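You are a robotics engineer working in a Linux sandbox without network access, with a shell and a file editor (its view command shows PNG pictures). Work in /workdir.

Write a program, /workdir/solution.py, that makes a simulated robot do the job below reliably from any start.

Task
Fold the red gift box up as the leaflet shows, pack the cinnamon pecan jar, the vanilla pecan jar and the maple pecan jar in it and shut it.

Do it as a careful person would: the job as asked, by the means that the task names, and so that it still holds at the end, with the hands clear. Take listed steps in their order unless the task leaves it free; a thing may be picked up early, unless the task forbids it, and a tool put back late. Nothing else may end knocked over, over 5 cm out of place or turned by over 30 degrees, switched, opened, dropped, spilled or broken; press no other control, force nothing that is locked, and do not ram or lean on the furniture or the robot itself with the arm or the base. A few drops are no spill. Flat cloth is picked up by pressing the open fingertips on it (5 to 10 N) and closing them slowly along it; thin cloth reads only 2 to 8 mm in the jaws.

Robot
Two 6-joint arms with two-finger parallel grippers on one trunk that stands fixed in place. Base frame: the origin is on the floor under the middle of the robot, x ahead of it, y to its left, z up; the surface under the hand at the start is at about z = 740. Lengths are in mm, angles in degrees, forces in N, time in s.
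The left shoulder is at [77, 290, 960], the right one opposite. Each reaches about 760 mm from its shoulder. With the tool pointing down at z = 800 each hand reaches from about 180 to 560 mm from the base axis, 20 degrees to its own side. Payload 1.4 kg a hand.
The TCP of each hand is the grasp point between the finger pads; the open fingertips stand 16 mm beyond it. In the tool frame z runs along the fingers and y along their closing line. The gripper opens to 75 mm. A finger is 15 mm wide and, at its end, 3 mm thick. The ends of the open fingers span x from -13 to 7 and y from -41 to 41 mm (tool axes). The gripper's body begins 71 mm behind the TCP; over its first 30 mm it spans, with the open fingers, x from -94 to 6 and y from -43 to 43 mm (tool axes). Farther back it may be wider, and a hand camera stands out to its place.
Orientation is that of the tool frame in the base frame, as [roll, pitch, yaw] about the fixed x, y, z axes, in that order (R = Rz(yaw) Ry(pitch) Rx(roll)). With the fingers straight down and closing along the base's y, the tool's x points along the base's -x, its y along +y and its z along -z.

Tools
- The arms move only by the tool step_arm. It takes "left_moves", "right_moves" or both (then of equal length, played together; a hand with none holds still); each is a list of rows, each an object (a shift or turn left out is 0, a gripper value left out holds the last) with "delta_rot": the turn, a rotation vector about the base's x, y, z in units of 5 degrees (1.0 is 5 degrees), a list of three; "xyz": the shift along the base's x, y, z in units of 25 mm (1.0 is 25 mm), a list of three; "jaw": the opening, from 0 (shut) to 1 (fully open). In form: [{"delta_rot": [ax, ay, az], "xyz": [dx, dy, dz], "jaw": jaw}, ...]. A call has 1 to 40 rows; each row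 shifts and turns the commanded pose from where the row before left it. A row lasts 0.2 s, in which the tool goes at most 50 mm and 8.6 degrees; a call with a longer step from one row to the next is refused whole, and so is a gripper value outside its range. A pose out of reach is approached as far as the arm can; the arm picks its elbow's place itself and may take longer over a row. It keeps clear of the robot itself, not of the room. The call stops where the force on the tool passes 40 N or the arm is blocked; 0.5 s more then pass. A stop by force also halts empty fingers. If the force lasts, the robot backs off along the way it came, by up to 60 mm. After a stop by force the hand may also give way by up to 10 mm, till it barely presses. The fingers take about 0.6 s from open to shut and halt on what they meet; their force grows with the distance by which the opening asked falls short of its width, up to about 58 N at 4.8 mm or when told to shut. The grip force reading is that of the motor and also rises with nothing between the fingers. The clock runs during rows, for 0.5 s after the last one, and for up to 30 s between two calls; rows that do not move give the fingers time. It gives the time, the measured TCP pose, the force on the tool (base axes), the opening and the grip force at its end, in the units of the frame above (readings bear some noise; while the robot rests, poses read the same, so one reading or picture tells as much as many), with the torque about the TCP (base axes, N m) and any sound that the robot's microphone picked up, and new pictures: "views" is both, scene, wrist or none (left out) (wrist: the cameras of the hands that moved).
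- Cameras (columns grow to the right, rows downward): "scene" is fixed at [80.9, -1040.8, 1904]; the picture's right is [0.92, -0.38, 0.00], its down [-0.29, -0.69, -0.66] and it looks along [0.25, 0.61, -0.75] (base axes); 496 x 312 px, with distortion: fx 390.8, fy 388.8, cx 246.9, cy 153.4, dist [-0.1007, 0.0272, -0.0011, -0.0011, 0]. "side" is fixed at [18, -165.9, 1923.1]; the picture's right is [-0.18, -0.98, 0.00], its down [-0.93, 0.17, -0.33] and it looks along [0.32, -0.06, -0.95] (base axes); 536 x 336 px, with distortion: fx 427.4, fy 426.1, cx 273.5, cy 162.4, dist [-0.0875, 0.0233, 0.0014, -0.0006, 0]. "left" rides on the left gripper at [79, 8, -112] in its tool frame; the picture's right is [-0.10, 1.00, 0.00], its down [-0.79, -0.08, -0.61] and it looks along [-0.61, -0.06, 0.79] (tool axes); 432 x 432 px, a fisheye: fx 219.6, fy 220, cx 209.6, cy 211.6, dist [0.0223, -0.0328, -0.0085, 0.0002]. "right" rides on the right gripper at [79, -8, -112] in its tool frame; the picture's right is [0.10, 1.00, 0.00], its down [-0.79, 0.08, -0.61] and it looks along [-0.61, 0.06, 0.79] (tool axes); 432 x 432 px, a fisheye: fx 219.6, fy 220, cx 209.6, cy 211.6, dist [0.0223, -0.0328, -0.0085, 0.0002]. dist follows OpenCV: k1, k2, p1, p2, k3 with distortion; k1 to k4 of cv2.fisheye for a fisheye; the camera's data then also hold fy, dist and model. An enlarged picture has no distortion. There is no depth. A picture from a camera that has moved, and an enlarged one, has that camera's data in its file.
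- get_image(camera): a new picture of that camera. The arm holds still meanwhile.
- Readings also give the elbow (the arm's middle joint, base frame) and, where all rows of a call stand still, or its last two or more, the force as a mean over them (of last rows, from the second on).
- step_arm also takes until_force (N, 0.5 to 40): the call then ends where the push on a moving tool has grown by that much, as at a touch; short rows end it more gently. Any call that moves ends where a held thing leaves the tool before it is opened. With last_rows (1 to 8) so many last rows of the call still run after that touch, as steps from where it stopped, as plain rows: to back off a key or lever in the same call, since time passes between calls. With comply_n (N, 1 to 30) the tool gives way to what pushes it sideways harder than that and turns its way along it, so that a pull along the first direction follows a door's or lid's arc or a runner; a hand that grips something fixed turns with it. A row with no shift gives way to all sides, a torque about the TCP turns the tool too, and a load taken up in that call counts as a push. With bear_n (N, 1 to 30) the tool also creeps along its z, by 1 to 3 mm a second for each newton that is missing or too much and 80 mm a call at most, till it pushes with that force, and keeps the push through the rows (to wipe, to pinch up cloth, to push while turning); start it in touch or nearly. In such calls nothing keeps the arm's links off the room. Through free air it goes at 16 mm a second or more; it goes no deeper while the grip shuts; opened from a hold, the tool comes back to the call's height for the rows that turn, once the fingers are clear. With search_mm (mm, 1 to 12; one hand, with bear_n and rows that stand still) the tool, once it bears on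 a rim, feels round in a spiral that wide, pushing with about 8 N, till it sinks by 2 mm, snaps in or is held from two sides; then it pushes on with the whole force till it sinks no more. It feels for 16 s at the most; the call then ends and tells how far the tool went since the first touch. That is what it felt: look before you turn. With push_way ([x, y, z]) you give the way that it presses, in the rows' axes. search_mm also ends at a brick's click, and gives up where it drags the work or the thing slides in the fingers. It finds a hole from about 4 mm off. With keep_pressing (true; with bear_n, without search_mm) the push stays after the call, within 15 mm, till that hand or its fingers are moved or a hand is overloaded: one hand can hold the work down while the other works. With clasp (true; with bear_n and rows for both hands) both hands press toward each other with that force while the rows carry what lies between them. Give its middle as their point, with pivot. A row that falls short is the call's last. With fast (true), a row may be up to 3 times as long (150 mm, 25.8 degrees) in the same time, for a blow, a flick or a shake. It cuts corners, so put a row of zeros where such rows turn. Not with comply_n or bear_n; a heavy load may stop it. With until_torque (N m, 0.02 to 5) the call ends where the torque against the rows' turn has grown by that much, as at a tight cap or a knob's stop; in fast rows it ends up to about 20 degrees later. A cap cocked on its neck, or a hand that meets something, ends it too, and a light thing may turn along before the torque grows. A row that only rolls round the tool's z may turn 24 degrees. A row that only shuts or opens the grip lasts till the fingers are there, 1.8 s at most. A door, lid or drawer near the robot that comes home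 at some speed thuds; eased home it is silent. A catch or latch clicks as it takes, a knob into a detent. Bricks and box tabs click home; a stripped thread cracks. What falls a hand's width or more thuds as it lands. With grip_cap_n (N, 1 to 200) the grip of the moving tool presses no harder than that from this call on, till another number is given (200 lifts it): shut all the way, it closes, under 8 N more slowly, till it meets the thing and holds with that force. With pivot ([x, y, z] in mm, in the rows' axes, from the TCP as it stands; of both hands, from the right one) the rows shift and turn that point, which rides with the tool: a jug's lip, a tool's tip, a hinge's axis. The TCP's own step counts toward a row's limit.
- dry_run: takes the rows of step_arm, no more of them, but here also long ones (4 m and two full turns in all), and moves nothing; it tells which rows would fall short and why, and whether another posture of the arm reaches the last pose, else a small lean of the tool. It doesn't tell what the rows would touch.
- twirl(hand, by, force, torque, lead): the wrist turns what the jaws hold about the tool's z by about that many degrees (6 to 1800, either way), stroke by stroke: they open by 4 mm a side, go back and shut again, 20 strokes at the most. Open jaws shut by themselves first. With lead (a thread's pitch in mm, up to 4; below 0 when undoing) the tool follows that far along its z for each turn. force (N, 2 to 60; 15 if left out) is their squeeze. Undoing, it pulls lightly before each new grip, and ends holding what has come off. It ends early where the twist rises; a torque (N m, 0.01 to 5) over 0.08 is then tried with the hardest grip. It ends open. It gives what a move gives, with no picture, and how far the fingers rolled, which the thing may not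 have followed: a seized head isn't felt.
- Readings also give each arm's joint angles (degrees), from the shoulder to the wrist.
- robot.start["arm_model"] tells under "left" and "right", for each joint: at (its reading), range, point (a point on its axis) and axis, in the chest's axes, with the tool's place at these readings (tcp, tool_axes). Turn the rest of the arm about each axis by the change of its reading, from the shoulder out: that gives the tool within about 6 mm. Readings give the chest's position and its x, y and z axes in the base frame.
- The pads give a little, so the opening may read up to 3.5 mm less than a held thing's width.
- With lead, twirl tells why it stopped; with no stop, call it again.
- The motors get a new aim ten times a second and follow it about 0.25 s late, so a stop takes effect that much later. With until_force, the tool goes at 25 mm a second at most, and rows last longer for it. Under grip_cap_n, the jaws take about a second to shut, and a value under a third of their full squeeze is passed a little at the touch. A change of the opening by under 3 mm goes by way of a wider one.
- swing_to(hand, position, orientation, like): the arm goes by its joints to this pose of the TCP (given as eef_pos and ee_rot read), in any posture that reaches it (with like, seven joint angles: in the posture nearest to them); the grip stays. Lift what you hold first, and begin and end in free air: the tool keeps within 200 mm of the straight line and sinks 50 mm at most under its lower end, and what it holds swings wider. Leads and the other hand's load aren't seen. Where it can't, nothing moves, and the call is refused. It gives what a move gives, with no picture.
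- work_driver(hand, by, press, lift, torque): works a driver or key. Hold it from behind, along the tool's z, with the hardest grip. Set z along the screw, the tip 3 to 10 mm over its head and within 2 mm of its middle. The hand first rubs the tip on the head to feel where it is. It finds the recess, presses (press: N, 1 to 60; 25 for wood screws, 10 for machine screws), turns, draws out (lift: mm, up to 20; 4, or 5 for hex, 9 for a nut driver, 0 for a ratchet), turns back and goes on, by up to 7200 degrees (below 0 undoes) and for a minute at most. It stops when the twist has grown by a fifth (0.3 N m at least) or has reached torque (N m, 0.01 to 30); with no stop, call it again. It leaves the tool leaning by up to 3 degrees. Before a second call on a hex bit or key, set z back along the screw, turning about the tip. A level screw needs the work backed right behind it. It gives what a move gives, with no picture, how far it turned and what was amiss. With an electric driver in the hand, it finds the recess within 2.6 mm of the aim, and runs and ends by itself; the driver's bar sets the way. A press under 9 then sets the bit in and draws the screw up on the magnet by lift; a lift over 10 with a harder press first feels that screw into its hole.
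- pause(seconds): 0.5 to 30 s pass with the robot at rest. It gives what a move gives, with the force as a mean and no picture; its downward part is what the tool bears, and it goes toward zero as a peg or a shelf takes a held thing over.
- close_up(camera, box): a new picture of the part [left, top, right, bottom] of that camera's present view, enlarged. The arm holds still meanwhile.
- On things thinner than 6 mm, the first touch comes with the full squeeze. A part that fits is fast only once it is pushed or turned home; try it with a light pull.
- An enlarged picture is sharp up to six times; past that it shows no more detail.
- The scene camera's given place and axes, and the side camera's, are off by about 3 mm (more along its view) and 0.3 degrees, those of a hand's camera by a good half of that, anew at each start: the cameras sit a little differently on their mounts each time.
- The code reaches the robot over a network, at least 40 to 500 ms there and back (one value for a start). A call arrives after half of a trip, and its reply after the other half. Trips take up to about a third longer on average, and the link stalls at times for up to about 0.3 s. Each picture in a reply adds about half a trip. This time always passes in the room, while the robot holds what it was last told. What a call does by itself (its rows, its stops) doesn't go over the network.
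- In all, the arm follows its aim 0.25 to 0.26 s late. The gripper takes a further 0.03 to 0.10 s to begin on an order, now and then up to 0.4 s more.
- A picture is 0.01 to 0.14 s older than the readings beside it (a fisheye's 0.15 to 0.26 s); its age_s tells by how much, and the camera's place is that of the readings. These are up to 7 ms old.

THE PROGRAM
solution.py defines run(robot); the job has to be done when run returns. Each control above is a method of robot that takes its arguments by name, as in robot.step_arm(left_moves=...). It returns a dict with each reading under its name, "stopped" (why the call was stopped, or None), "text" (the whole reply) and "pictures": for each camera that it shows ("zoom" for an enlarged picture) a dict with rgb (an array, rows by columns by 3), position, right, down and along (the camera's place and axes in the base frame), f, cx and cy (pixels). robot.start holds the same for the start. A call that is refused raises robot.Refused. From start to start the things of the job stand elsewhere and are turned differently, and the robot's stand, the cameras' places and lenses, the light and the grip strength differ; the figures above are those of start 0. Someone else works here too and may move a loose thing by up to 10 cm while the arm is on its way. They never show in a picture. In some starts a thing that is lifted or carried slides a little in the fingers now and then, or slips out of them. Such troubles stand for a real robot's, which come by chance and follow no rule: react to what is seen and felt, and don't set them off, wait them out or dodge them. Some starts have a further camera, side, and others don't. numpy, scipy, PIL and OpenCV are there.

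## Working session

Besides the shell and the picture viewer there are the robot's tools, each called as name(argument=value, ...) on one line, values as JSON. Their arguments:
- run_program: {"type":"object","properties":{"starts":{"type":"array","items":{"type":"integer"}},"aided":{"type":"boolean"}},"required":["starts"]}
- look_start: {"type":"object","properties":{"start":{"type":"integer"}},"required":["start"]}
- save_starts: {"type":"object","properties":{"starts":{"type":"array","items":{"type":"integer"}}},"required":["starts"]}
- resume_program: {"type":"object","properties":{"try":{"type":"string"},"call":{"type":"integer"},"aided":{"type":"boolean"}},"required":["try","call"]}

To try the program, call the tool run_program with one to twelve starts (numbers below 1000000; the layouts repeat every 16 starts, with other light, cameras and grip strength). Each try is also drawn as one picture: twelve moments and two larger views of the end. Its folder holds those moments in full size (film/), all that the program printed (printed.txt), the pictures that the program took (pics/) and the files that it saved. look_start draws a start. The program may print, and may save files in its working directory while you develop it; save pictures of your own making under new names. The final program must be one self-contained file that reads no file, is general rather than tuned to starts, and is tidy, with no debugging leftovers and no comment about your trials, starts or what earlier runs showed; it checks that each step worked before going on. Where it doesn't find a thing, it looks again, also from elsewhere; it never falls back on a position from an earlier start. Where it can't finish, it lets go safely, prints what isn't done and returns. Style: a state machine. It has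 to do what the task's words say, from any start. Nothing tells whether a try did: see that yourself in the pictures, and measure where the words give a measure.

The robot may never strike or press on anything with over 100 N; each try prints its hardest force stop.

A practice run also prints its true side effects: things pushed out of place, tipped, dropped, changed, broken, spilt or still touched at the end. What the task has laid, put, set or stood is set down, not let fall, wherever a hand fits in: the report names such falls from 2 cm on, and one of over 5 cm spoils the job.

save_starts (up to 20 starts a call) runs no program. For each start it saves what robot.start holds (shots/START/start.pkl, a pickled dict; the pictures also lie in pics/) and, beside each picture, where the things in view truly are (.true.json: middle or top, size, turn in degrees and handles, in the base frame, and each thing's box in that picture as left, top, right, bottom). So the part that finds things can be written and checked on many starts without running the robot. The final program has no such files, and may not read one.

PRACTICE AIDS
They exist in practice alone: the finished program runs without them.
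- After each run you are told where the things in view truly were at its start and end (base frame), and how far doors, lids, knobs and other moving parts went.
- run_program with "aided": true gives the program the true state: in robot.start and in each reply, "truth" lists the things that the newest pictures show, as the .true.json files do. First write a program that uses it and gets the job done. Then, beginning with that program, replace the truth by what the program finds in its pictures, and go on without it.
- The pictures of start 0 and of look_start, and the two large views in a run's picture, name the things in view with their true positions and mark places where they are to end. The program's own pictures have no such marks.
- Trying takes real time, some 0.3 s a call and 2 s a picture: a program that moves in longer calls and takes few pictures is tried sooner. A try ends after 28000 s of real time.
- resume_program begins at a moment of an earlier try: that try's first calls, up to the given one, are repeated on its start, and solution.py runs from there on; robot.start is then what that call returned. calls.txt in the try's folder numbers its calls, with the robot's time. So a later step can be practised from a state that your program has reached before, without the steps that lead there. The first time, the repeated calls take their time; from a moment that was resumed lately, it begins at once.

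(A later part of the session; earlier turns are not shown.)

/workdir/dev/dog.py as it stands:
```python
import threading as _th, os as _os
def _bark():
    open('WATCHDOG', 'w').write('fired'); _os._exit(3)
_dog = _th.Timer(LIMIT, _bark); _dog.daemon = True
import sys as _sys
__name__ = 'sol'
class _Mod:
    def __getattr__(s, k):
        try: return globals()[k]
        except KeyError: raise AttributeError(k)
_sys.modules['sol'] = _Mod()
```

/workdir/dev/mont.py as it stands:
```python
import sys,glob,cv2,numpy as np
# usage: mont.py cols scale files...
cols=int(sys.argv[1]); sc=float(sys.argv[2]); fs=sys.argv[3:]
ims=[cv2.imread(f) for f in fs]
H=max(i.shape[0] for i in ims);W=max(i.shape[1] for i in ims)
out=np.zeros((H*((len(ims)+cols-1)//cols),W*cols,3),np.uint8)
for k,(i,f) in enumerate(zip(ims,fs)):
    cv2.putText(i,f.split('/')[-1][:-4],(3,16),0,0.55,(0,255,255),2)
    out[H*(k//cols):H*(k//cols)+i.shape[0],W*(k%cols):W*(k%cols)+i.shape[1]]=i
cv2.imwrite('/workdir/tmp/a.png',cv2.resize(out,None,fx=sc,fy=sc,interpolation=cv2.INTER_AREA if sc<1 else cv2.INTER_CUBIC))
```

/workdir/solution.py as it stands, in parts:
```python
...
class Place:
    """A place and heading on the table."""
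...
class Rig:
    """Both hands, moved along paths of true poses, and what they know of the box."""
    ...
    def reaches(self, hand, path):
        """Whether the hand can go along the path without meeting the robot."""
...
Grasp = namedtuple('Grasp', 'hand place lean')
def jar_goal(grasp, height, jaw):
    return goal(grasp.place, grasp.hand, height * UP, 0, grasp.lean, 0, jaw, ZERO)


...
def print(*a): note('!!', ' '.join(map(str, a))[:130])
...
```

View /workdir/tmp/a.png

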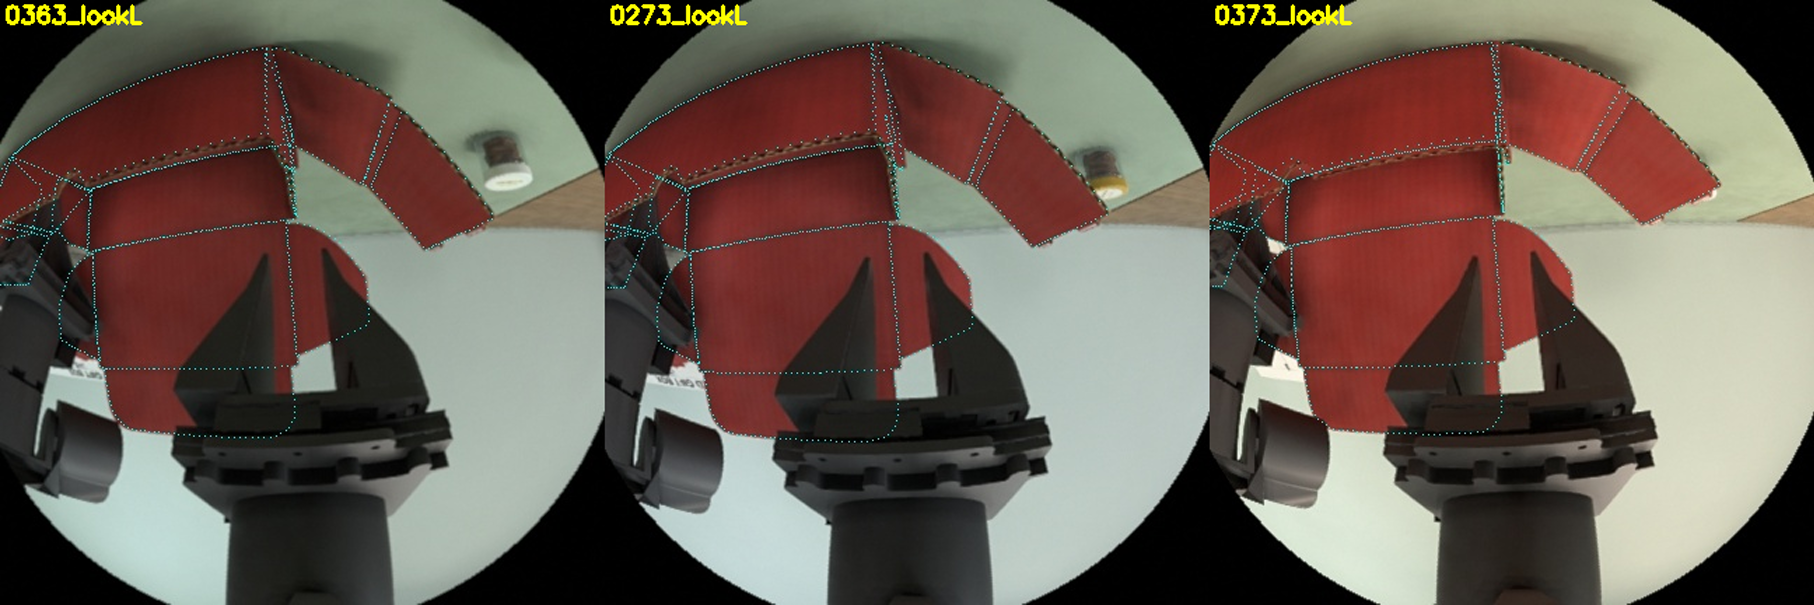

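```bash
cd /workdir; echo S0; awk '/pack_jars/{f=1} f' runs/074_start0/log.txt | grep -E 'vanilla' | cut -c1-150 | head -8; echo S9;  awk '/pack_jars/{f=1} f' runs/074_start9/log.txt | grep -E 'cinnamon at|jars cinn' | cut -c1-150 | head; echo S7;  awk '/pack_jars/{f=1} f' runs/074_start7/log.txt | grep -E 'vanilla at|jars ' | cut -c1-150 | head; echo S3; awk '/pack_jars/{f=1} f' runs/074_start3/log.txt | cut -c1-170 | head -52; echo S5; awk '/map_table/{f=1} f' runs/074_start5/log.txt | cut -c1-170 | head -42
```

```text
S0
  374 vanilla at 329,439 true 331,439,761 seen 
  !! packing the jars: the vanilla jar is not where it was
  393 jars maple 295,-492 (287,-488,761) vanilla 334,447 (331,439,761)
  401 vanilla at 334,447 true 331,439,761 seen vanilla 330,446 0.11
  403 vanilla at 330,446 true 331,439,761 seen 
  !! packing the jars: the vanilla jar is not where it was
  422 jars maple 293,-492 (287,-488,761) vanilla 334,444 (331,439,761)
  431 vanilla at 334,444 true 331,439,761 seen vanilla 331,446 0.11
S9
  420 cinnamon at 515,238 true 550,191,761 seen 
  447 cinnamon at 548,198 true 550,191,761 seen cinnamon 551,193 0.47
  452 cinnamon at 551,193 true 550,191,761 seen cinnamon 552,193 0.46
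S7
# 349 pack_jars t=541 real=686
# 377 pack_jars t=578 real=722
  384 vanilla at 562,245 true 551,185,761 seen 
# 384 pack_jars t=588 real=728
  403 jars maple 344,-492 (337,-498,761) vanilla 554,198 (551,185,761)
# 406 pack_jars t=611 real=755
  413 vanilla at 554,198 true 551,185,761 seen vanilla 556,194 0.36
  418 vanilla at 556,194 true 551,185,761 seen vanilla 556,196 0.31
# 433 pack_jars t=646 real=788
# 459 pack_jars t=683 real=823
S3
# 356 pack_jars t=584 real=747
   > 357 every row is in reach
  362 cinnamon at 531,275 true 541,272,761 seen cinnamon 544,283 0.45
  366 cinnamon at 544,283 true 541,272,761 seen cinnamon 545,283 0.43
  369 jar | L 132,280,13 e 0,-1,0 F -4,0,1 o47.1
  370 jar | L 130,281,71 e -2,0,-5 F 1,0,-3 o47.1
  371 jar | L -20,248,89 e 0,0,-2 F 2,0,-2 o47.1
  372 jar | L 1,-64,89 e -1,0,-1 F -5,3,-1 o47.1
  373 aim  err 9,7,-1 L51/0.98(1,0,0) topL=80/88 outerR=116/90 innerR=17/179
  375 jar | L 0,-64,18 e -2,0,4 F 2,1,8 o47.1
  380 look 428,-3,1 err 10,7,-1 L253/0.95(0,0,0) R282/0.96(1,-1,0) outerR=116/90 innerR=16/179
  inside {'cinnamon': array([  1.1, -56. ,   0. ])}
# 380 pack_jars t=619 real=781
   > 381 every row is in reach
  386 vanilla at 400,300 true 410,298,761 seen vanilla 413,312 0.07
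  389 vanilla at 413,312 true 410,298,761 seen vanilla 413,314 0.07
  394 jar | L -1,314,12 e -1,0,-1 F 0,0,0 o46.9
  395 jar | L -2,313,73 e -2,-1,-3 F 2,1,-3 o46.9
  396 jar | L -20,249,90 e 0,1,-1 F -4,0,0 o46.9
  397 jar | L 1,-8,91 e -1,-1,1 F -4,3,-1 o46.9
  398 aim  err 10,7,-1 L51/0.99(1,0,1) outerR=116/90 innerR=16/179
  401 jar | L 2,-6,17 e 0,1,3 F -2,2,5 o46.9
  406 look 429,-4,1 err 10,6,-1 L252/0.95(0,-1,0) R280/0.96(1,0,0) outerR=116/90 innerR=16/179
  inside {'cinnamon': array([  1.3, -60.5,   0. ]), 'vanilla': array([ 1.6, -3.3,  0. ])}
# 406 pack_jars t=656 real=816
   > 407 every row is in reach
  413 maple at 300,-460 true 299,-453,761 seen maple 305,-450 0.50
  416 maple at 305,-450 true 299,-453,761 seen maple 305,-449 0.46
   > 418 right hand OOR: row 3 (row 3: the arm would meet the robot's body; short by 10.0 mm and 0.0 degrees)
   > 418 stopped in row 4 (right hand): the force on the tool passed its limit at 44 N
  !! packing the jars: stopped in row 4 (right hand): the force on the tool passed its limit at 44 N (the readings are from after the s
# 418 pack_jars t=673 real=828
  421 trouble | L -56,334,200 e 1,-1,0 F 0,0,1 o0.1 | R -132,-452,42 e 0,0,0 F 3,-1,4 o74.9
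  428 look 427,-4,1 err 8,6,-1 L252/0.94(-1,0,1) R264/0.97(0,0,1) outerR=116/90 innerR=16/179
  437 jars maple 308,-450 (299,-453,761)
  440 look 428,-4,1 err 9,6,-1 L254/0.95(0,-1,0) R270/0.97(0,0,0) outerR=116/90 innerR=16/179
  inside {'cinnamon': array([  4.4, -59.3,   0. ]), 'vanilla': array([ 3.8, -4.4,  0. ])}
# 440 pack_jars t=699 real=855
   > 441 right hand would fall short: row 14 (row 14: the arm would meet the robot's body; short by 27.0 mm and 0.0 degrees; no clear posture reaches the last 
   > 442 every row is in reach
  448 maple at 308,-450 true 299,-453,761 seen maple 306,-450 0.48
  450 maple at 306,-450 true 299,-453,761 seen maple 305,-451 0.46
  453 jar | R -125,-446,13 e 0,-1,0 F 0,0,1 o47.0
  454 jar | R -127,-445,73 e -2,-1,-3 F 0,0,-4 o47.0
  455 jar | R -19,-251,90 e 1,-3,-1 F -4,0,0 o47.0
  456 jar | R 2,62,91 e 0,-1,0 F -4,-3,0 o47.0
  457 aim  err 9,6,-1 R44/0.95(4,-1,-2) topR=0/89
  462 jar | R 3,65,18 e 1,1,4 F -2,0,1 o47.0
  467 look 430,-4,2 err 11,6,0 L254/0.93(1,0,0) R267/0.95(-1,0,1) outerR=116/90 topR=0/89
  inside {'cinnamon': array([  4.2, -61. ,   0. ]), 'vanilla': array([ 5.1, -6.8,  0. ])}
# 467 pack_jars t=738 real=892
  476 jars maple 432,53 (420,48,764)
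S5
# 16 map_table t=19 real=30
  19 look 455,1,31 err 1,0,0 L348/0.97(-1,-1,1) R315/0.95(0,2,0) 
  28 jars maple 290,-208 (290,-205,761) cinnamon 510,406 (509,403,761) vanilla 293,421 (291,416,761)
  work [400.   0.   0.] front 148.0
# 29 clear_jars t=33 real=55
   > 30 every row is in reach
   > 31 left hand would fall short: row 7 (row 7: the arm would meet the robot's body; short by 40.0 mm and 0.0 degrees; no clear posture reaches the last pos
   > 32 every row is in reach
   > 33 every row is in reach
   > 34 right hand would fall short: row 10 (row 10: the arm would meet the robot's body; short by 41.0 mm and 0.0 degrees; no clear posture reaches the last 
   > 35 every row is in reach
   > 36 right hand would fall short: row 10 (row 10: the arm would meet the robot's body; short by 41.0 mm and 0.0 degrees; no clear posture reaches the last 
   > 37 every row is in reach
  park maple [ 289.6 -208.3   40. ] [ 280. -460.    0.] 28
  40 maple at 290,-208 true 290,-205,761 seen maple 289,-204 0.53
  43 maple at 289,-204 true 290,-205,761 seen maple 290,-204 0.50
  48 jar | R -238,-91,13 e 1,-1,0 F 0,0,0 o46.8
  49 jar | R -240,-90,27 e 0,0,-1 F 0,-1,-4 o46.8
   > 50 right hand OOR: row 3 (row 3: the arm would meet the robot's body; short by 18.0 mm and 3.0 degrees)
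  !! putting the jars out of the way: out of reach
# 50 clear_jars t=56 real=76
  53 trouble | L 152,305,200 e 0,2,0 F -1,1,0 o74.7 | R -281,-159,28 e 0,0,0 F 0,1,-3 o46.8
   > 58 right hand OOR: row 2 (row 2: the arm would meet the robot's body; short by 6.0 mm and 0.0 degrees)
  61 look 454,1,31 err 0,0,0 L349/0.97(0,0,1) R315/0.96(0,0,0) 
  70 jars maple 287,-268 (288,-264,761) cinnamon 510,407 (509,403,761) vanilla 292,422 (291,416,761)
# 70 clear_jars t=79 real=108
   > 71 every row is in reach
   > 72 every row is in reach
   > 73 every row is in reach
   > 74 right hand would fall short: row 9, 10 (row 9: the arm would meet the robot's body; short by 12.0 mm and 0.0 degrees; no clear posture reaches the las
   > 75 every row is in reach
   > 76 right hand would fall short: row 9, 10 (row 9: the arm would meet the robot's body; short by 12.0 mm and 0.0 degrees; no clear posture reaches the las
   > 77 every row is in reach
  park maple [ 287.5 -267.5   30. ] [ 280. -460.    0.] 28
  81 maple at 287,-268 true 288,-264,761 seen maple 287,-266 0.52
  84 maple at 287,-266 true 288,-264,761 seen maple 287,-266 0.48
   > 86 right hand OOR: row 4 (row 4: the arm would meet the robot's body; short by 4.0 mm and 0.0 degrees)
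   > 86 stopped in row 4 (right hand): the force on the tool passed its limit at 61 N
  !! putting the jars out of the way: stopped in row 4 (right hand): the force on the tool passed its limit at 61 N (the readings are f
# 86 clear_jars t=95 real=123
  89 trouble | L 134,275,200 e 0,2,0 F 0,0,0 o74.7 | R -281,-153,37 e 0,0,0 F 4,-1,3 o75.0
  96 look 454,1,31 err 0,0,0 L349/0.97(0,0,0) R323/0.95(0,0,1) 
```

```bash
cd /workdir; for s in 4 15 7 9 10; do echo S$s; awk '/fold_wings/{f=1} f' runs/074_start$s/log.txt | grep -v '^#' | cut -c1-150 | head -$([ $s -lt 5 -o $s = 15 ] && echo 27 || echo 20); done
```

```text
S4
  496 aim  err 9,8,0 L228/0.92(0,1,1) R177/0.63(1,-1,3) topR=80/89
  501 grip wings | L 54,131,141 e 0,-2,1 F -1,2,0 o2.2 | R 54,-131,138 e 0,2,-1 F -3,-1,0 o2.0
  505 look 404,17,0 err 7,7,0 L281/0.93(0,-1,-1) R247/0.80(-2,1,-2) lid=0 wingL=46/46 wingR=47/46
  508 aim  err 7,7,0 L337/0.95(1,0,2) R265/0.82(1,1,1) 
  513 squeezed | L 61,60,135 e -2,-2,2 F -4,0,0 o7.8 | R 64,-62,134 e 1,0,2 F -4,-1,2 o8.3
  517 look 406,23,1 err 9,8,0 L271/0.94(0,0,-1) R252/0.79(-1,0,0) lid=2/0 wingL=92/92 wingR=89/91
  520 aim  err 9,8,0 R258/0.86(1,-1,1) topL=80/86
  525 aim  err -22,-12,-4 L59/0.27BAD 
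  !! shutting the lid: the box is not where it was
  528 trouble | L 70,62,242 e 1,-2,-1 F -4,3,-2 o43.9 | R -11,-87,69 e 19,13,15 F -2,-2,14 o8.7
  535 look 423,30,0 err 7,6,0 L314/0.93(-1,-1,-1) R290/0.78(-1,1,0) lid=1 flap=0/1
  539 aim  err 7,6,0 L244/0.97(1,2,2) R246/0.86(0,-1,-2) 
  550 look 426,29,6 err 8,7,0 L254/0.92(0,-1,-2) R287/0.77(0,2,0) topR=80/88
  554 aim  err 8,7,0 L221/0.97(0,2,3) R246/0.85(1,0,1) 
   > 558 stopped in row 2 (left hand): the force on the tool passed its limit at 40 N
  !! shutting the lid: stopped in row 2 (left hand): the force on the tool passed its limit at 40 N (the readings are from after the st
  561 trouble | L -49,100,74 e 0,0,0 F 1,-2,-1 o35.8 | R -49,-100,73 e 0,0,0 F 2,2,-1 o35.9
  568 look 440,38,10 err 8,8,0 L243/0.92(0,-1,-2) R300/0.76(0,1,0) lid=1/0 flap=1/1 topR=80/88
  572 aim  err 8,8,0 L213/0.96(3,4,-1) R244/0.87(0,0,0) 
   > 575 stopped in row 2 (left hand): the force on the tool passed its limit at 40 N
  !! shutting the lid: stopped in row 2 (left hand): the force on the tool passed its limit at 40 N (the readings are from after the st
  578 trouble | L -45,102,72 e 0,0,0 F 2,-2,-1 o36.2 | R -46,-99,70 e 0,0,0 F 3,0,-1 o36.4
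  585 look 444,38,9 err 9,9,0 L249/0.92(-1,-2,-1) R279/0.78(0,2,-1) lid=1/0 flap=2/1
  589 aim  err 9,9,0 L211/0.96(1,3,0) R251/0.87(1,-1,0) 
  599 look 411,17,0 err 12,9,0 L310/0.93(0,-1,-1) R296/0.76(1,2,-2) 
  602 aim  err 12,9,0 R242/0.86(2,-1,2) 
  607 aim  err -14,-6,-4 L70/0.44BAD 
S15
  433 aim  err 14,4,0 L192/0.88(0,3,3) R188/0.94(0,2,2) topL=80/87 outerR=124/90 innerR=14/179
  436 grip wings | L 55,131,140 e 0,-2,0 F 5,1,0 o2.1 | R 57,-132,139 e 2,1,0 F 3,0,1 o2.0
  440 look 403,17,2 err 13,7,0 L240/0.95(-1,-2,-2) R228/0.97(-1,2,-2) lid=1 wingL=44/46 outerR=118/90 topR=0/82 wingR=47/48
  443 aim  err 13,7,0 L309/0.89(-3,5,0) R174/0.96(1,0,0) outerR=118/90 innerR=12/179
  447 squeezed | L 65,60,135 e -1,-2,3 F 1,2,3 o7.8 | R 63,-60,134 e -3,2,2 F -2,-1,0 o7.2
  451 look 404,18,0 err 12,9,0 L240/0.94(1,-1,-1) R207/0.97(-1,1,0) lid=3 wingL=91/92 outerR=118/90 innerR=12/179 wingR=90/92
  454 aim  err 12,9,0 R227/0.91(5,1,-4) topL=80/87 outerR=118/90 innerR=12/179
  461 aim  err 12,8,0 L204/0.90(-1,0,0) outerR=118/90 innerR=12/180
  464 grip tuck flap | L 63,47,212 e -1,0,-1 F 1,0,4 o2.1
  466 flap top | L 83,44,167 e 0,-3,-1 F -3,1,3 o2.3 | R -30,-104,54 e 0,-4,0 F 2,-1,0 o8.6 flap=107 lid=-21 front=84 topL=86
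   > 467 left hand OOR: row 6 (row 6: the arm would meet the other arm; short by 4.0 mm and 1.0 degrees)
  !! shutting the lid: out of reach
  470 trouble | L 23,49,192 e 0,0,0 F 2,-5,0 o2.3 | R -29,-100,55 e 1,0,1 F 0,0,1 o8.6
  477 look 412,18,0 err 16,9,1 L274/0.93(2,-1,0) R235/0.97(-2,1,4) lid=5 flap=54/56 outerR=118/90 innerR=12/179
  480 aim  err 16,9,1 L89/0.92(0,1,-1) topR=0/80
  489 forked | L 46,1,169 e 0,0,0 F -4,4,2 o53.5 | R -45,-348,199 e 0,1,-1 F -1,0,0 o0.4 flap=106 lid=9 back=83 topL=86
  491 lowered | L -8,-6,101 e 9,-8,4 F 2,-2,6 o54.1 | R -45,-348,199 e 0,1,-1 F 0,-1,0 o0.4 flap=120 lid=52 front=84 back=84 topL=86
  494 flap free | L -26,-6,87 e 7,-5,1 F -2,2,4 o74.9 | R -45,-348,199 e 0,1,-1 F 1,0,0 o0.4 flap=91 lid=70 front=84 back=84 topL=86
  496 pressed | L -32,-6,63 e 6,-5,-1 F 0,0,4 o74.9 | R -45,-348,198 e 0,1,-2 F 1,0,-1 o0.4 lid=97 flap=81 front=84 back=84 topL=86
  500 look 412,18,-1 err 15,9,0 L243/0.95(1,-1,1) R202/0.98(-1,1,1) lid=53/53 flap=68/68 outerR=118/90 topR=0/80
  503 aim  err 15,9,0 L118/0.96(1,2,0) topR=0/80
  512 forked | L -14,2,101 e 2,0,2 F -3,1,0 o54.3 | R -40,-347,201 e 2,1,1 F -1,1,-1 o0.0 flap=80 lid=70 front=84 topL=86 back=83
  514 lowered | L -16,1,98 e 2,-1,1 F 1,-2,1 o54.3 | R -40,-347,201 e 2,1,1 F -1,0,0 o0.0 flap=79 lid=72 front=84 topL=86 back=83
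  517 flap free | L -26,-2,91 e 10,-1,4 F -2,3,0 o74.7 | R -40,-347,201 e 2,1,1 F -1,0,0 o0.0 flap=67 lid=78 front=89 topL=86 back=83
  519 pressed | L -31,-2,71 e 10,-1,7 F -1,1,9 o74.6 | R -40,-348,201 e 2,1,1 F 0,0,0 o0.0 flap=37 front=89 lid=91 topL=86
  523 look 440,16,-2 err 18,9,0 L283/0.94(1,-1,1) R266/0.97(0,1,0) lid=54 flap=53/54 outerR=119/90 innerR=12/179
  527 aim  err 12,11,0 L149/0.97(-3,4,-1) R174/0.89(0,-1,-2) flap=53/72 outerR=119/90 innerR=12/179
S7
  462 aim  err 9,6,0 L218/0.91(-1,1,5) R192/0.95(-1,-1,2) topR=80/90
  466 grip wings | L 52,133,141 e -2,0,1 F -1,0,0 o2.0 | R 53,-133,138 e -1,0,-2 F 0,0,-1 o2.2
  470 look 403,16,1 err 5,6,0 L264/0.95(-1,-2,-3) R270/0.96(-2,2,-2) lid=0 wingL=44/46 wingR=47/47
  473 aim  err 5,6,0 L310/0.94(-1,2,1) R210/0.97(0,0,1) 
  479 squeezed | L 63,63,135 e -3,1,3 F -3,2,3 o8.5 | R 63,-60,132 e -3,2,0 F -3,-1,1 o8.0
  483 look 402,22,1 err 5,8,0 L267/0.95(0,0,-1) R272/0.96(-1,0,-1) lid=2/0 wingL=92/93 topR=80/90 wingR=88/92
  486 aim  err 5,8,0 R238/0.93(-1,2,0) topL=80/89
  491 aim  err 5,8,0 L229/0.92(-1,1,0) 
  494 grip tuck flap | L 63,48,213 e -2,1,0 F -2,2,2 o1.9
  496 flap top | L 82,44,167 e 0,-3,-1 F -3,0,4 o2.3 | R -26,-105,56 e 4,-5,2 F 1,0,2 o9.2 flap=108 lid=-20 front=86 topL=89
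  503 look 403,19,1 err 4,6,0 L303/0.93(0,0,0) R313/0.96(-1,0,1) lid=4 flap=54/56
  506 aim  err 4,6,0 L116/0.95(-1,-2,-1) topR=80/87
  513 forked | L 45,3,166 e 0,2,-3 F 2,-1,4 o53.9 | R -42,-349,200 e 0,0,0 F -1,0,-1 o0.0 flap=108 lid=11 back=83 topL=89 front=86
  515 lowered | L -13,-5,98 e 5,-6,1 F 1,-1,4 o54.5 | R -42,-349,200 e 0,0,0 F -2,0,0 o0.0 flap=111 lid=60 front=86 topL=89 back=84
  518 flap free | L -27,-5,87 e 6,-4,0 F -1,3,2 o75.0 | R -42,-349,200 e 0,0,0 F -1,1,-1 o0.0 flap=93 lid=74 front=86 topL=89 back=84
  520 pressed | L -33,-5,65 e 5,-5,1 F 2,0,5 o75.0 | R -42,-349,200 e 0,0,0 F -1,0,0 o0.0 lid=96 flap=82 front=86 topL=89 back=84
  524 look 402,19,1 err 3,6,0 L282/0.94(0,2,1) R277/0.97(-1,-2,0) lid=127 flap=83
S9
  522 aim  err 3,2,0 L195/0.87(-2,2,2) R191/0.87(0,1,2) outerR=121/90 innerR=20/179
  526 grip wings | L 57,132,139 e 2,-1,-1 F 4,0,0 o2.1 | R 56,-132,138 e 1,1,-1 F 4,0,1 o2.0
  530 look 404,15,1 err 0,3,0 L241/0.92(0,-2,-1) R266/0.92(-2,2,-2) lid=0 wingL=44/46 outerR=115/90 innerR=17/179 wingR=48/47
  533 aim  err 0,3,0 L266/0.89(-1,-1,2) R207/0.96(0,-3,1) outerR=116/90 innerR=17/179
   > 537 stopped in row 5 (right hand): the held thing left the tool; the commanded pose is now the measured one
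  538 squeezed | L 68,63,132 e 2,1,0 F -5,1,2 o8.3 | R 69,-61,134 e 3,1,2 F -2,0,0 o8.1
  542 look 409,16,2 err 1,2,0 L252/0.94(1,-1,-1) R270/0.92(-1,1,-1) lid=1 wingL=93/94 outerR=116/90 innerR=17/179 wingR=91/95
  545 aim  err 1,2,0 R215/0.89(1,0,-3) topL=80/88 outerR=116/90 innerR=17/179
  551 aim  err 1,4,0 L214/0.85(0,1,-1) topL=80/88 outerR=116/90 innerR=17/180
  556 grip tuck flap | L 67,45,215 e -1,-2,2 F 2,-1,5 o2.8
  558 flap top | L 81,44,168 e 0,-3,0 F -3,-1,5 o2.7 | R -30,-101,54 e 0,-1,0 F 0,-1,-1 o9.0 flap=106 lid=-19 front=85 topL=87 back=83
  565 look 413,13,1 err 0,2,0 L285/0.92(1,0,1) R291/0.91(-1,1,3) lid=4 flap=54/56 outerR=115/90 innerR=17/179
  568 aim  err 0,2,0 L105/0.90(0,-1,-3) outerR=115/90 innerR=16/179
  577 forked | L 45,2,169 e -1,1,0 F 0,2,5 o54.2 | R -54,-344,200 e 1,-2,0 F -1,0,0 o0.0 flap=104 lid=11 back=83 topL=87 front=85
  579 lowered | L -12,-4,96 e 5,-5,-1 F 2,-1,2 o52.8 | R -54,-344,200 e 1,-2,0 F -1,0,-1 o0.0 flap=107 lid=62 front=85 topL=87 back=84
  582 flap free | L -29,-2,85 e 5,-2,-2 F -2,3,2 o74.9 | R -54,-344,200 e 1,-2,0 F -1,0,0 o0.0 flap=92 lid=75 front=84 topL=87 back=84
  584 pressed | L -33,-2,62 e 5,-2,-2 F 1,-1,7 o74.9 | R -54,-344,200 e 1,-2,0 F -1,0,0 o0.0 lid=97 flap=80 front=84 topL=87 back=84
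  588 look 412,14,1 err -1,3,0 L263/0.89(0,0,1) R295/0.90(0,1,0) lid=92/98 flap=78 outerR=116/90 innerR=17/179
S10
  423 aim  err 3,6,0 L187/0.90(0,2,3) R199/0.83(-3,2,3) outerR=124/90 topR=0/88
  428 grip wings | L 57,132,141 e 2,-1,1 F 4,0,0 o2.0 | R 56,-132,139 e 1,1,-1 F 4,-1,1 o2.0
  432 look 404,12,3 err -2,8,0 L245/0.94(-1,-1,-3) R289/0.92(-1,2,-2) lid=1 wingL=43/44 outerR=119/90 innerR=10/179 feR=83/90 wingR=48/49
  435 aim  err -2,8,0 L288/0.92(-2,3,0) R135/0.98(-1,-3,1) outerR=119/90 innerR=10/179
  440 squeezed | L 60,62,133 e -4,0,1 F -4,1,1 o8.6 | R 61,-62,134 e -4,0,2 F -1,-1,3 o6.9
  444 look 400,19,4 err -2,8,0 L229/0.95(-1,-2,-1) R294/0.91(0,2,-1) lid=2/0 wingL=90/92 topR=0/88 feR=83/90 wingR=90/92
  447 aim  err -2,8,0 R228/0.87(5,-1,-3) topL=80/85 outerR=119/90 innerR=10/179
  453 aim  err -2,8,0 L204/0.92(-3,-1,-1) outerR=118/90 innerR=10/180 feR=82/90
  456 grip tuck flap | L 65,48,213 e -2,1,0 F 1,1,5 o2.9
  458 flap top | L 83,47,169 e 0,0,1 F -4,-1,4 o3.1 | R -31,-100,55 e -1,0,1 F 1,-1,2 o9.0 flap=105 lid=-19 front=86 topL=84
  465 look 408,17,3 err 1,7,0 L275/0.94(3,-1,0) R350/0.91(-2,1,1) lid=5 flap=53/54 outerR=119/90 innerR=10/179 feR=83/90
  468 aim  err 1,7,0 L107/0.96(1,-1,-1) topR=0/87
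  476 forked | L 44,1,168 e -1,1,-1 F 2,1,4 o53.9 | R -65,-343,198 e -2,1,-2 F -1,1,0 o0.1 flap=106 lid=11 back=83 topL=84 front=86
  478 lowered | L -12,-5,98 e 5,-7,1 F 2,-3,3 o54.9 | R -65,-343,198 e -2,1,-2 F -1,0,0 o0.1 flap=112 lid=58 front=86 back=85 topL=84
  481 flap free | L -28,-5,86 e 5,-4,-1 F -1,3,3 o74.8 | R -65,-343,198 e -2,1,-2 F -1,1,0 o0.1 flap=95 lid=72 front=86 topL=84 back=85
  483 pressed | L -34,-5,64 e 4,-5,0 F 0,1,4 o74.8 | R -65,-343,198 e -2,1,-2 F -1,0,1 o0.1 lid=96 flap=82 front=86 topL=84 back=85
  487 look 408,18,3 err 1,8,0 L265/0.92(2,-1,0) R346/0.88(-1,1,0) lid=92 flap=85 outerR=119/90 innerR=10/179 feR=83/90
```

```bash
cd /workdir; (sed "s/LIMIT/300/" dev/dog.py; cat src/*.py | grep -v '#dev$'; cat <<'E'
def run(robot):
    _dog.start(); rig = Rig(robot)
    for hand in rig.hands:
      for h in (20, 50, 70):
        out=[]
        for y in (100,200,260,300,340,400,430,460,490,520):
            lo,hi=200,360
            for _ in range(5):
                x=(lo+hi)/2; g=Grasp(hand,Place(x,hand.side*y,0),28)
                if rig.reaches(hand,[jar_goal(g,130,75),jar_goal(g,h,75)]): hi=x
                else: lo=x
            out.append('%d:%d'%(y,hi))
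        print(hand.tag,h,*out)
E
) > solution.py; python3 dev/mont.py 4 1 runs/074_start0/0374_jar.jpg runs/074_start0/0403_jar.jpg runs/074_start3/0386_jar.jpg runs/074_start7/0413_jar.jpg runs/074_start3/0467_lookL.jpg runs/074_start3/0467_lookR.jpg runs/074_start5/0089_trouble.jpg runs/074_start3/0421_trouble.jpg
```

```text
(no output)
```

run_program(starts=[5], aided=true)

```text
start 5: the program ran to its end; ended at 109 s after 300 calls; force stops 0; side effects: none; picture: runs/075_start5/film.png
truly, at the start (base frame, mm): red gift box middle [454.0, 1.0, 741.0], turned -59.0 degrees; cinnamon pecan jar middle [509.0, 403.0, 761.0], turned -41.0 degrees; red gift box inside top [457.0, 3.0, 743.0], turned -59.0 degrees; vanilla pecan jar middle [291.0, 416.0, 761.0], turned -32.0 degrees; maple pecan jar middle [290.0, -205.0, 761.0], turned -138.0 degrees; red gift box left inner wall middle [346.0, 178.0, 741.0], turned to 0.0 degrees (shut 90.0, open 0.0); red gift box left wall top middle [365.0, 148.0, 741.0], turned to 0.0 degrees (shut 90.0, open 0.0); large flame ring middle [255.0, 330.0, 749.0], turned -81.0 degrees; red gift box left outer wall middle [383.0, 117.0, 741.0], turned to -0.0 degrees (shut 90.0, open 0.0); red gift box left back ear middle [464.0, 153.0, 741.0], turned to 0.0 degrees (shut 90.0, open 0.0); red gift box left front ear middle [314.0, 62.0, 741.0], turned to -0.0 degrees (shut 90.0, open 0.0); red gift box front wall middle [378.0, -45.0, 741.0], turned to 0.0 degrees (shut 90.0, open 0.0); red gift box left lid wing middle [545.0, 192.0, 741.0], turned to 0.0 degrees (shut 90.0, open 0.0); red gift box right front ear middle [443.0, -151.0, 741.0], turned to -0.0 degrees (shut 90.0, open 0.0);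 red gift box back wall middle [530.0, 47.0, 741.0], turned to -0.0 degrees (shut 90.0, open 0.0); red gift box right outer wall middle [524.0, -115.0, 741.0], turned to -0.0 degrees (shut 90.0, open 0.0)
truly, at the end (base frame, mm): red gift box middle [454.0, 1.0, 741.0], turned -59.0 degrees; cinnamon pecan jar middle [509.0, 403.0, 761.0], turned -41.0 degrees; red gift box inside top [457.0, 3.0, 743.0], turned -59.0 degrees; vanilla pecan jar middle [291.0, 416.0, 761.0], turned -32.0 degrees; maple pecan jar middle [290.0, -205.0, 761.0], turned -138.0 degrees; red gift box left inner wall middle [346.0, 178.0, 741.0], turned to 0.0 degrees (shut 90.0, open 0.0); red gift box left wall top middle [365.0, 148.0, 741.0], turned to 0.0 degrees (shut 90.0, open 0.0); large flame ring middle [255.0, 330.0, 749.0], turned -81.0 degrees; red gift box left outer wall middle [383.0, 117.0, 741.0], turned to -0.0 degrees (shut 90.0, open 0.0); red gift box left back ear middle [464.0, 153.0, 741.0], turned to 0.0 degrees (shut 90.0, open 0.0); red gift box left front ear middle [314.0, 62.0, 741.0], turned to -0.0 degrees (shut 90.0, open 0.0); red gift box front wall middle [378.0, -45.0, 741.0], turned to 0.0 degrees (shut 90.0, open 0.0); red gift box left lid wing middle [545.0, 192.0, 741.0], turned to 0.0 degrees (shut 90.0, open 0.0); red gift box right front ear middle [443.0, -151.0, 741.0], turned to -0.0 degrees (shut 90.0, open 0.0); red gift box back wall middle [530.0, 47.0, 741.0], turned to -0.0 degrees (shut 90.0, open 0.0); red gift box right outer wall middle [524.0, -115.0, 741.0], turned to -0.0 degrees (shut 90.0, open 0.0)
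truly, parts that move: red gift box left inner wall turns from 90 (shut) to 0 (open) degrees: 0 at the start, 0 to 0 on the way, 0 at the end; red gift box left wall top turns from 90 (shut) to 0 (open) degrees: 0 at the start, 0 to 0 on the way, 0 at the end; red gift box left outer wall turns from 90 (shut) to 0 (open) degrees: -0 at the start, -0 to -0 on the way, -0 at the end; red gift box left back ear turns from 90 (shut) to 0 (open) degrees: 0 at the start, 0 to 0 on the way, 0 at the end; red gift box left front ear turns from 90 (shut) to 0 (open) degrees: -0 at the start, -0 to -0 on the way, -0 at the end; red gift box front wall turns from 90 (shut) to 0 (open) degrees: 0 at the start, 0 to 0 on the way, 0 at the end; red gift box left lid wing turns from 90 (shut) to 0 (open) degrees: 0 at the start, 0 to 0 on the way, 0 at the end; red gift box right front ear turns from 90 (shut) to 0 (open) degrees: -0 at the start, -0 to -0 on the way, -0 at the end
L 20 100:345 200:315 260:315 300:315 340:315 400:315 430:315 460:205 490:205 520:205
L 50 100:345 200:315 260:315 300:315 340:315 400:315 430:315 460:205 490:205 520:205
L 70 100:345 200:245 260:270 300:275 340:260 400:230 430:205 460:205 490:205 520:205
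R 20 100:315 200:315 260:315 300:315 340:315 400:315 430:315 460:235 490:220 520:210
R 50 100:315 200:315 260:315 300:315 340:315 400:315 430:315 460:235 490:220 520:210
R 70 100:205 200:245 260:265 300:275 340:275 400:260 430:245 460:235 490:220 520:210
```

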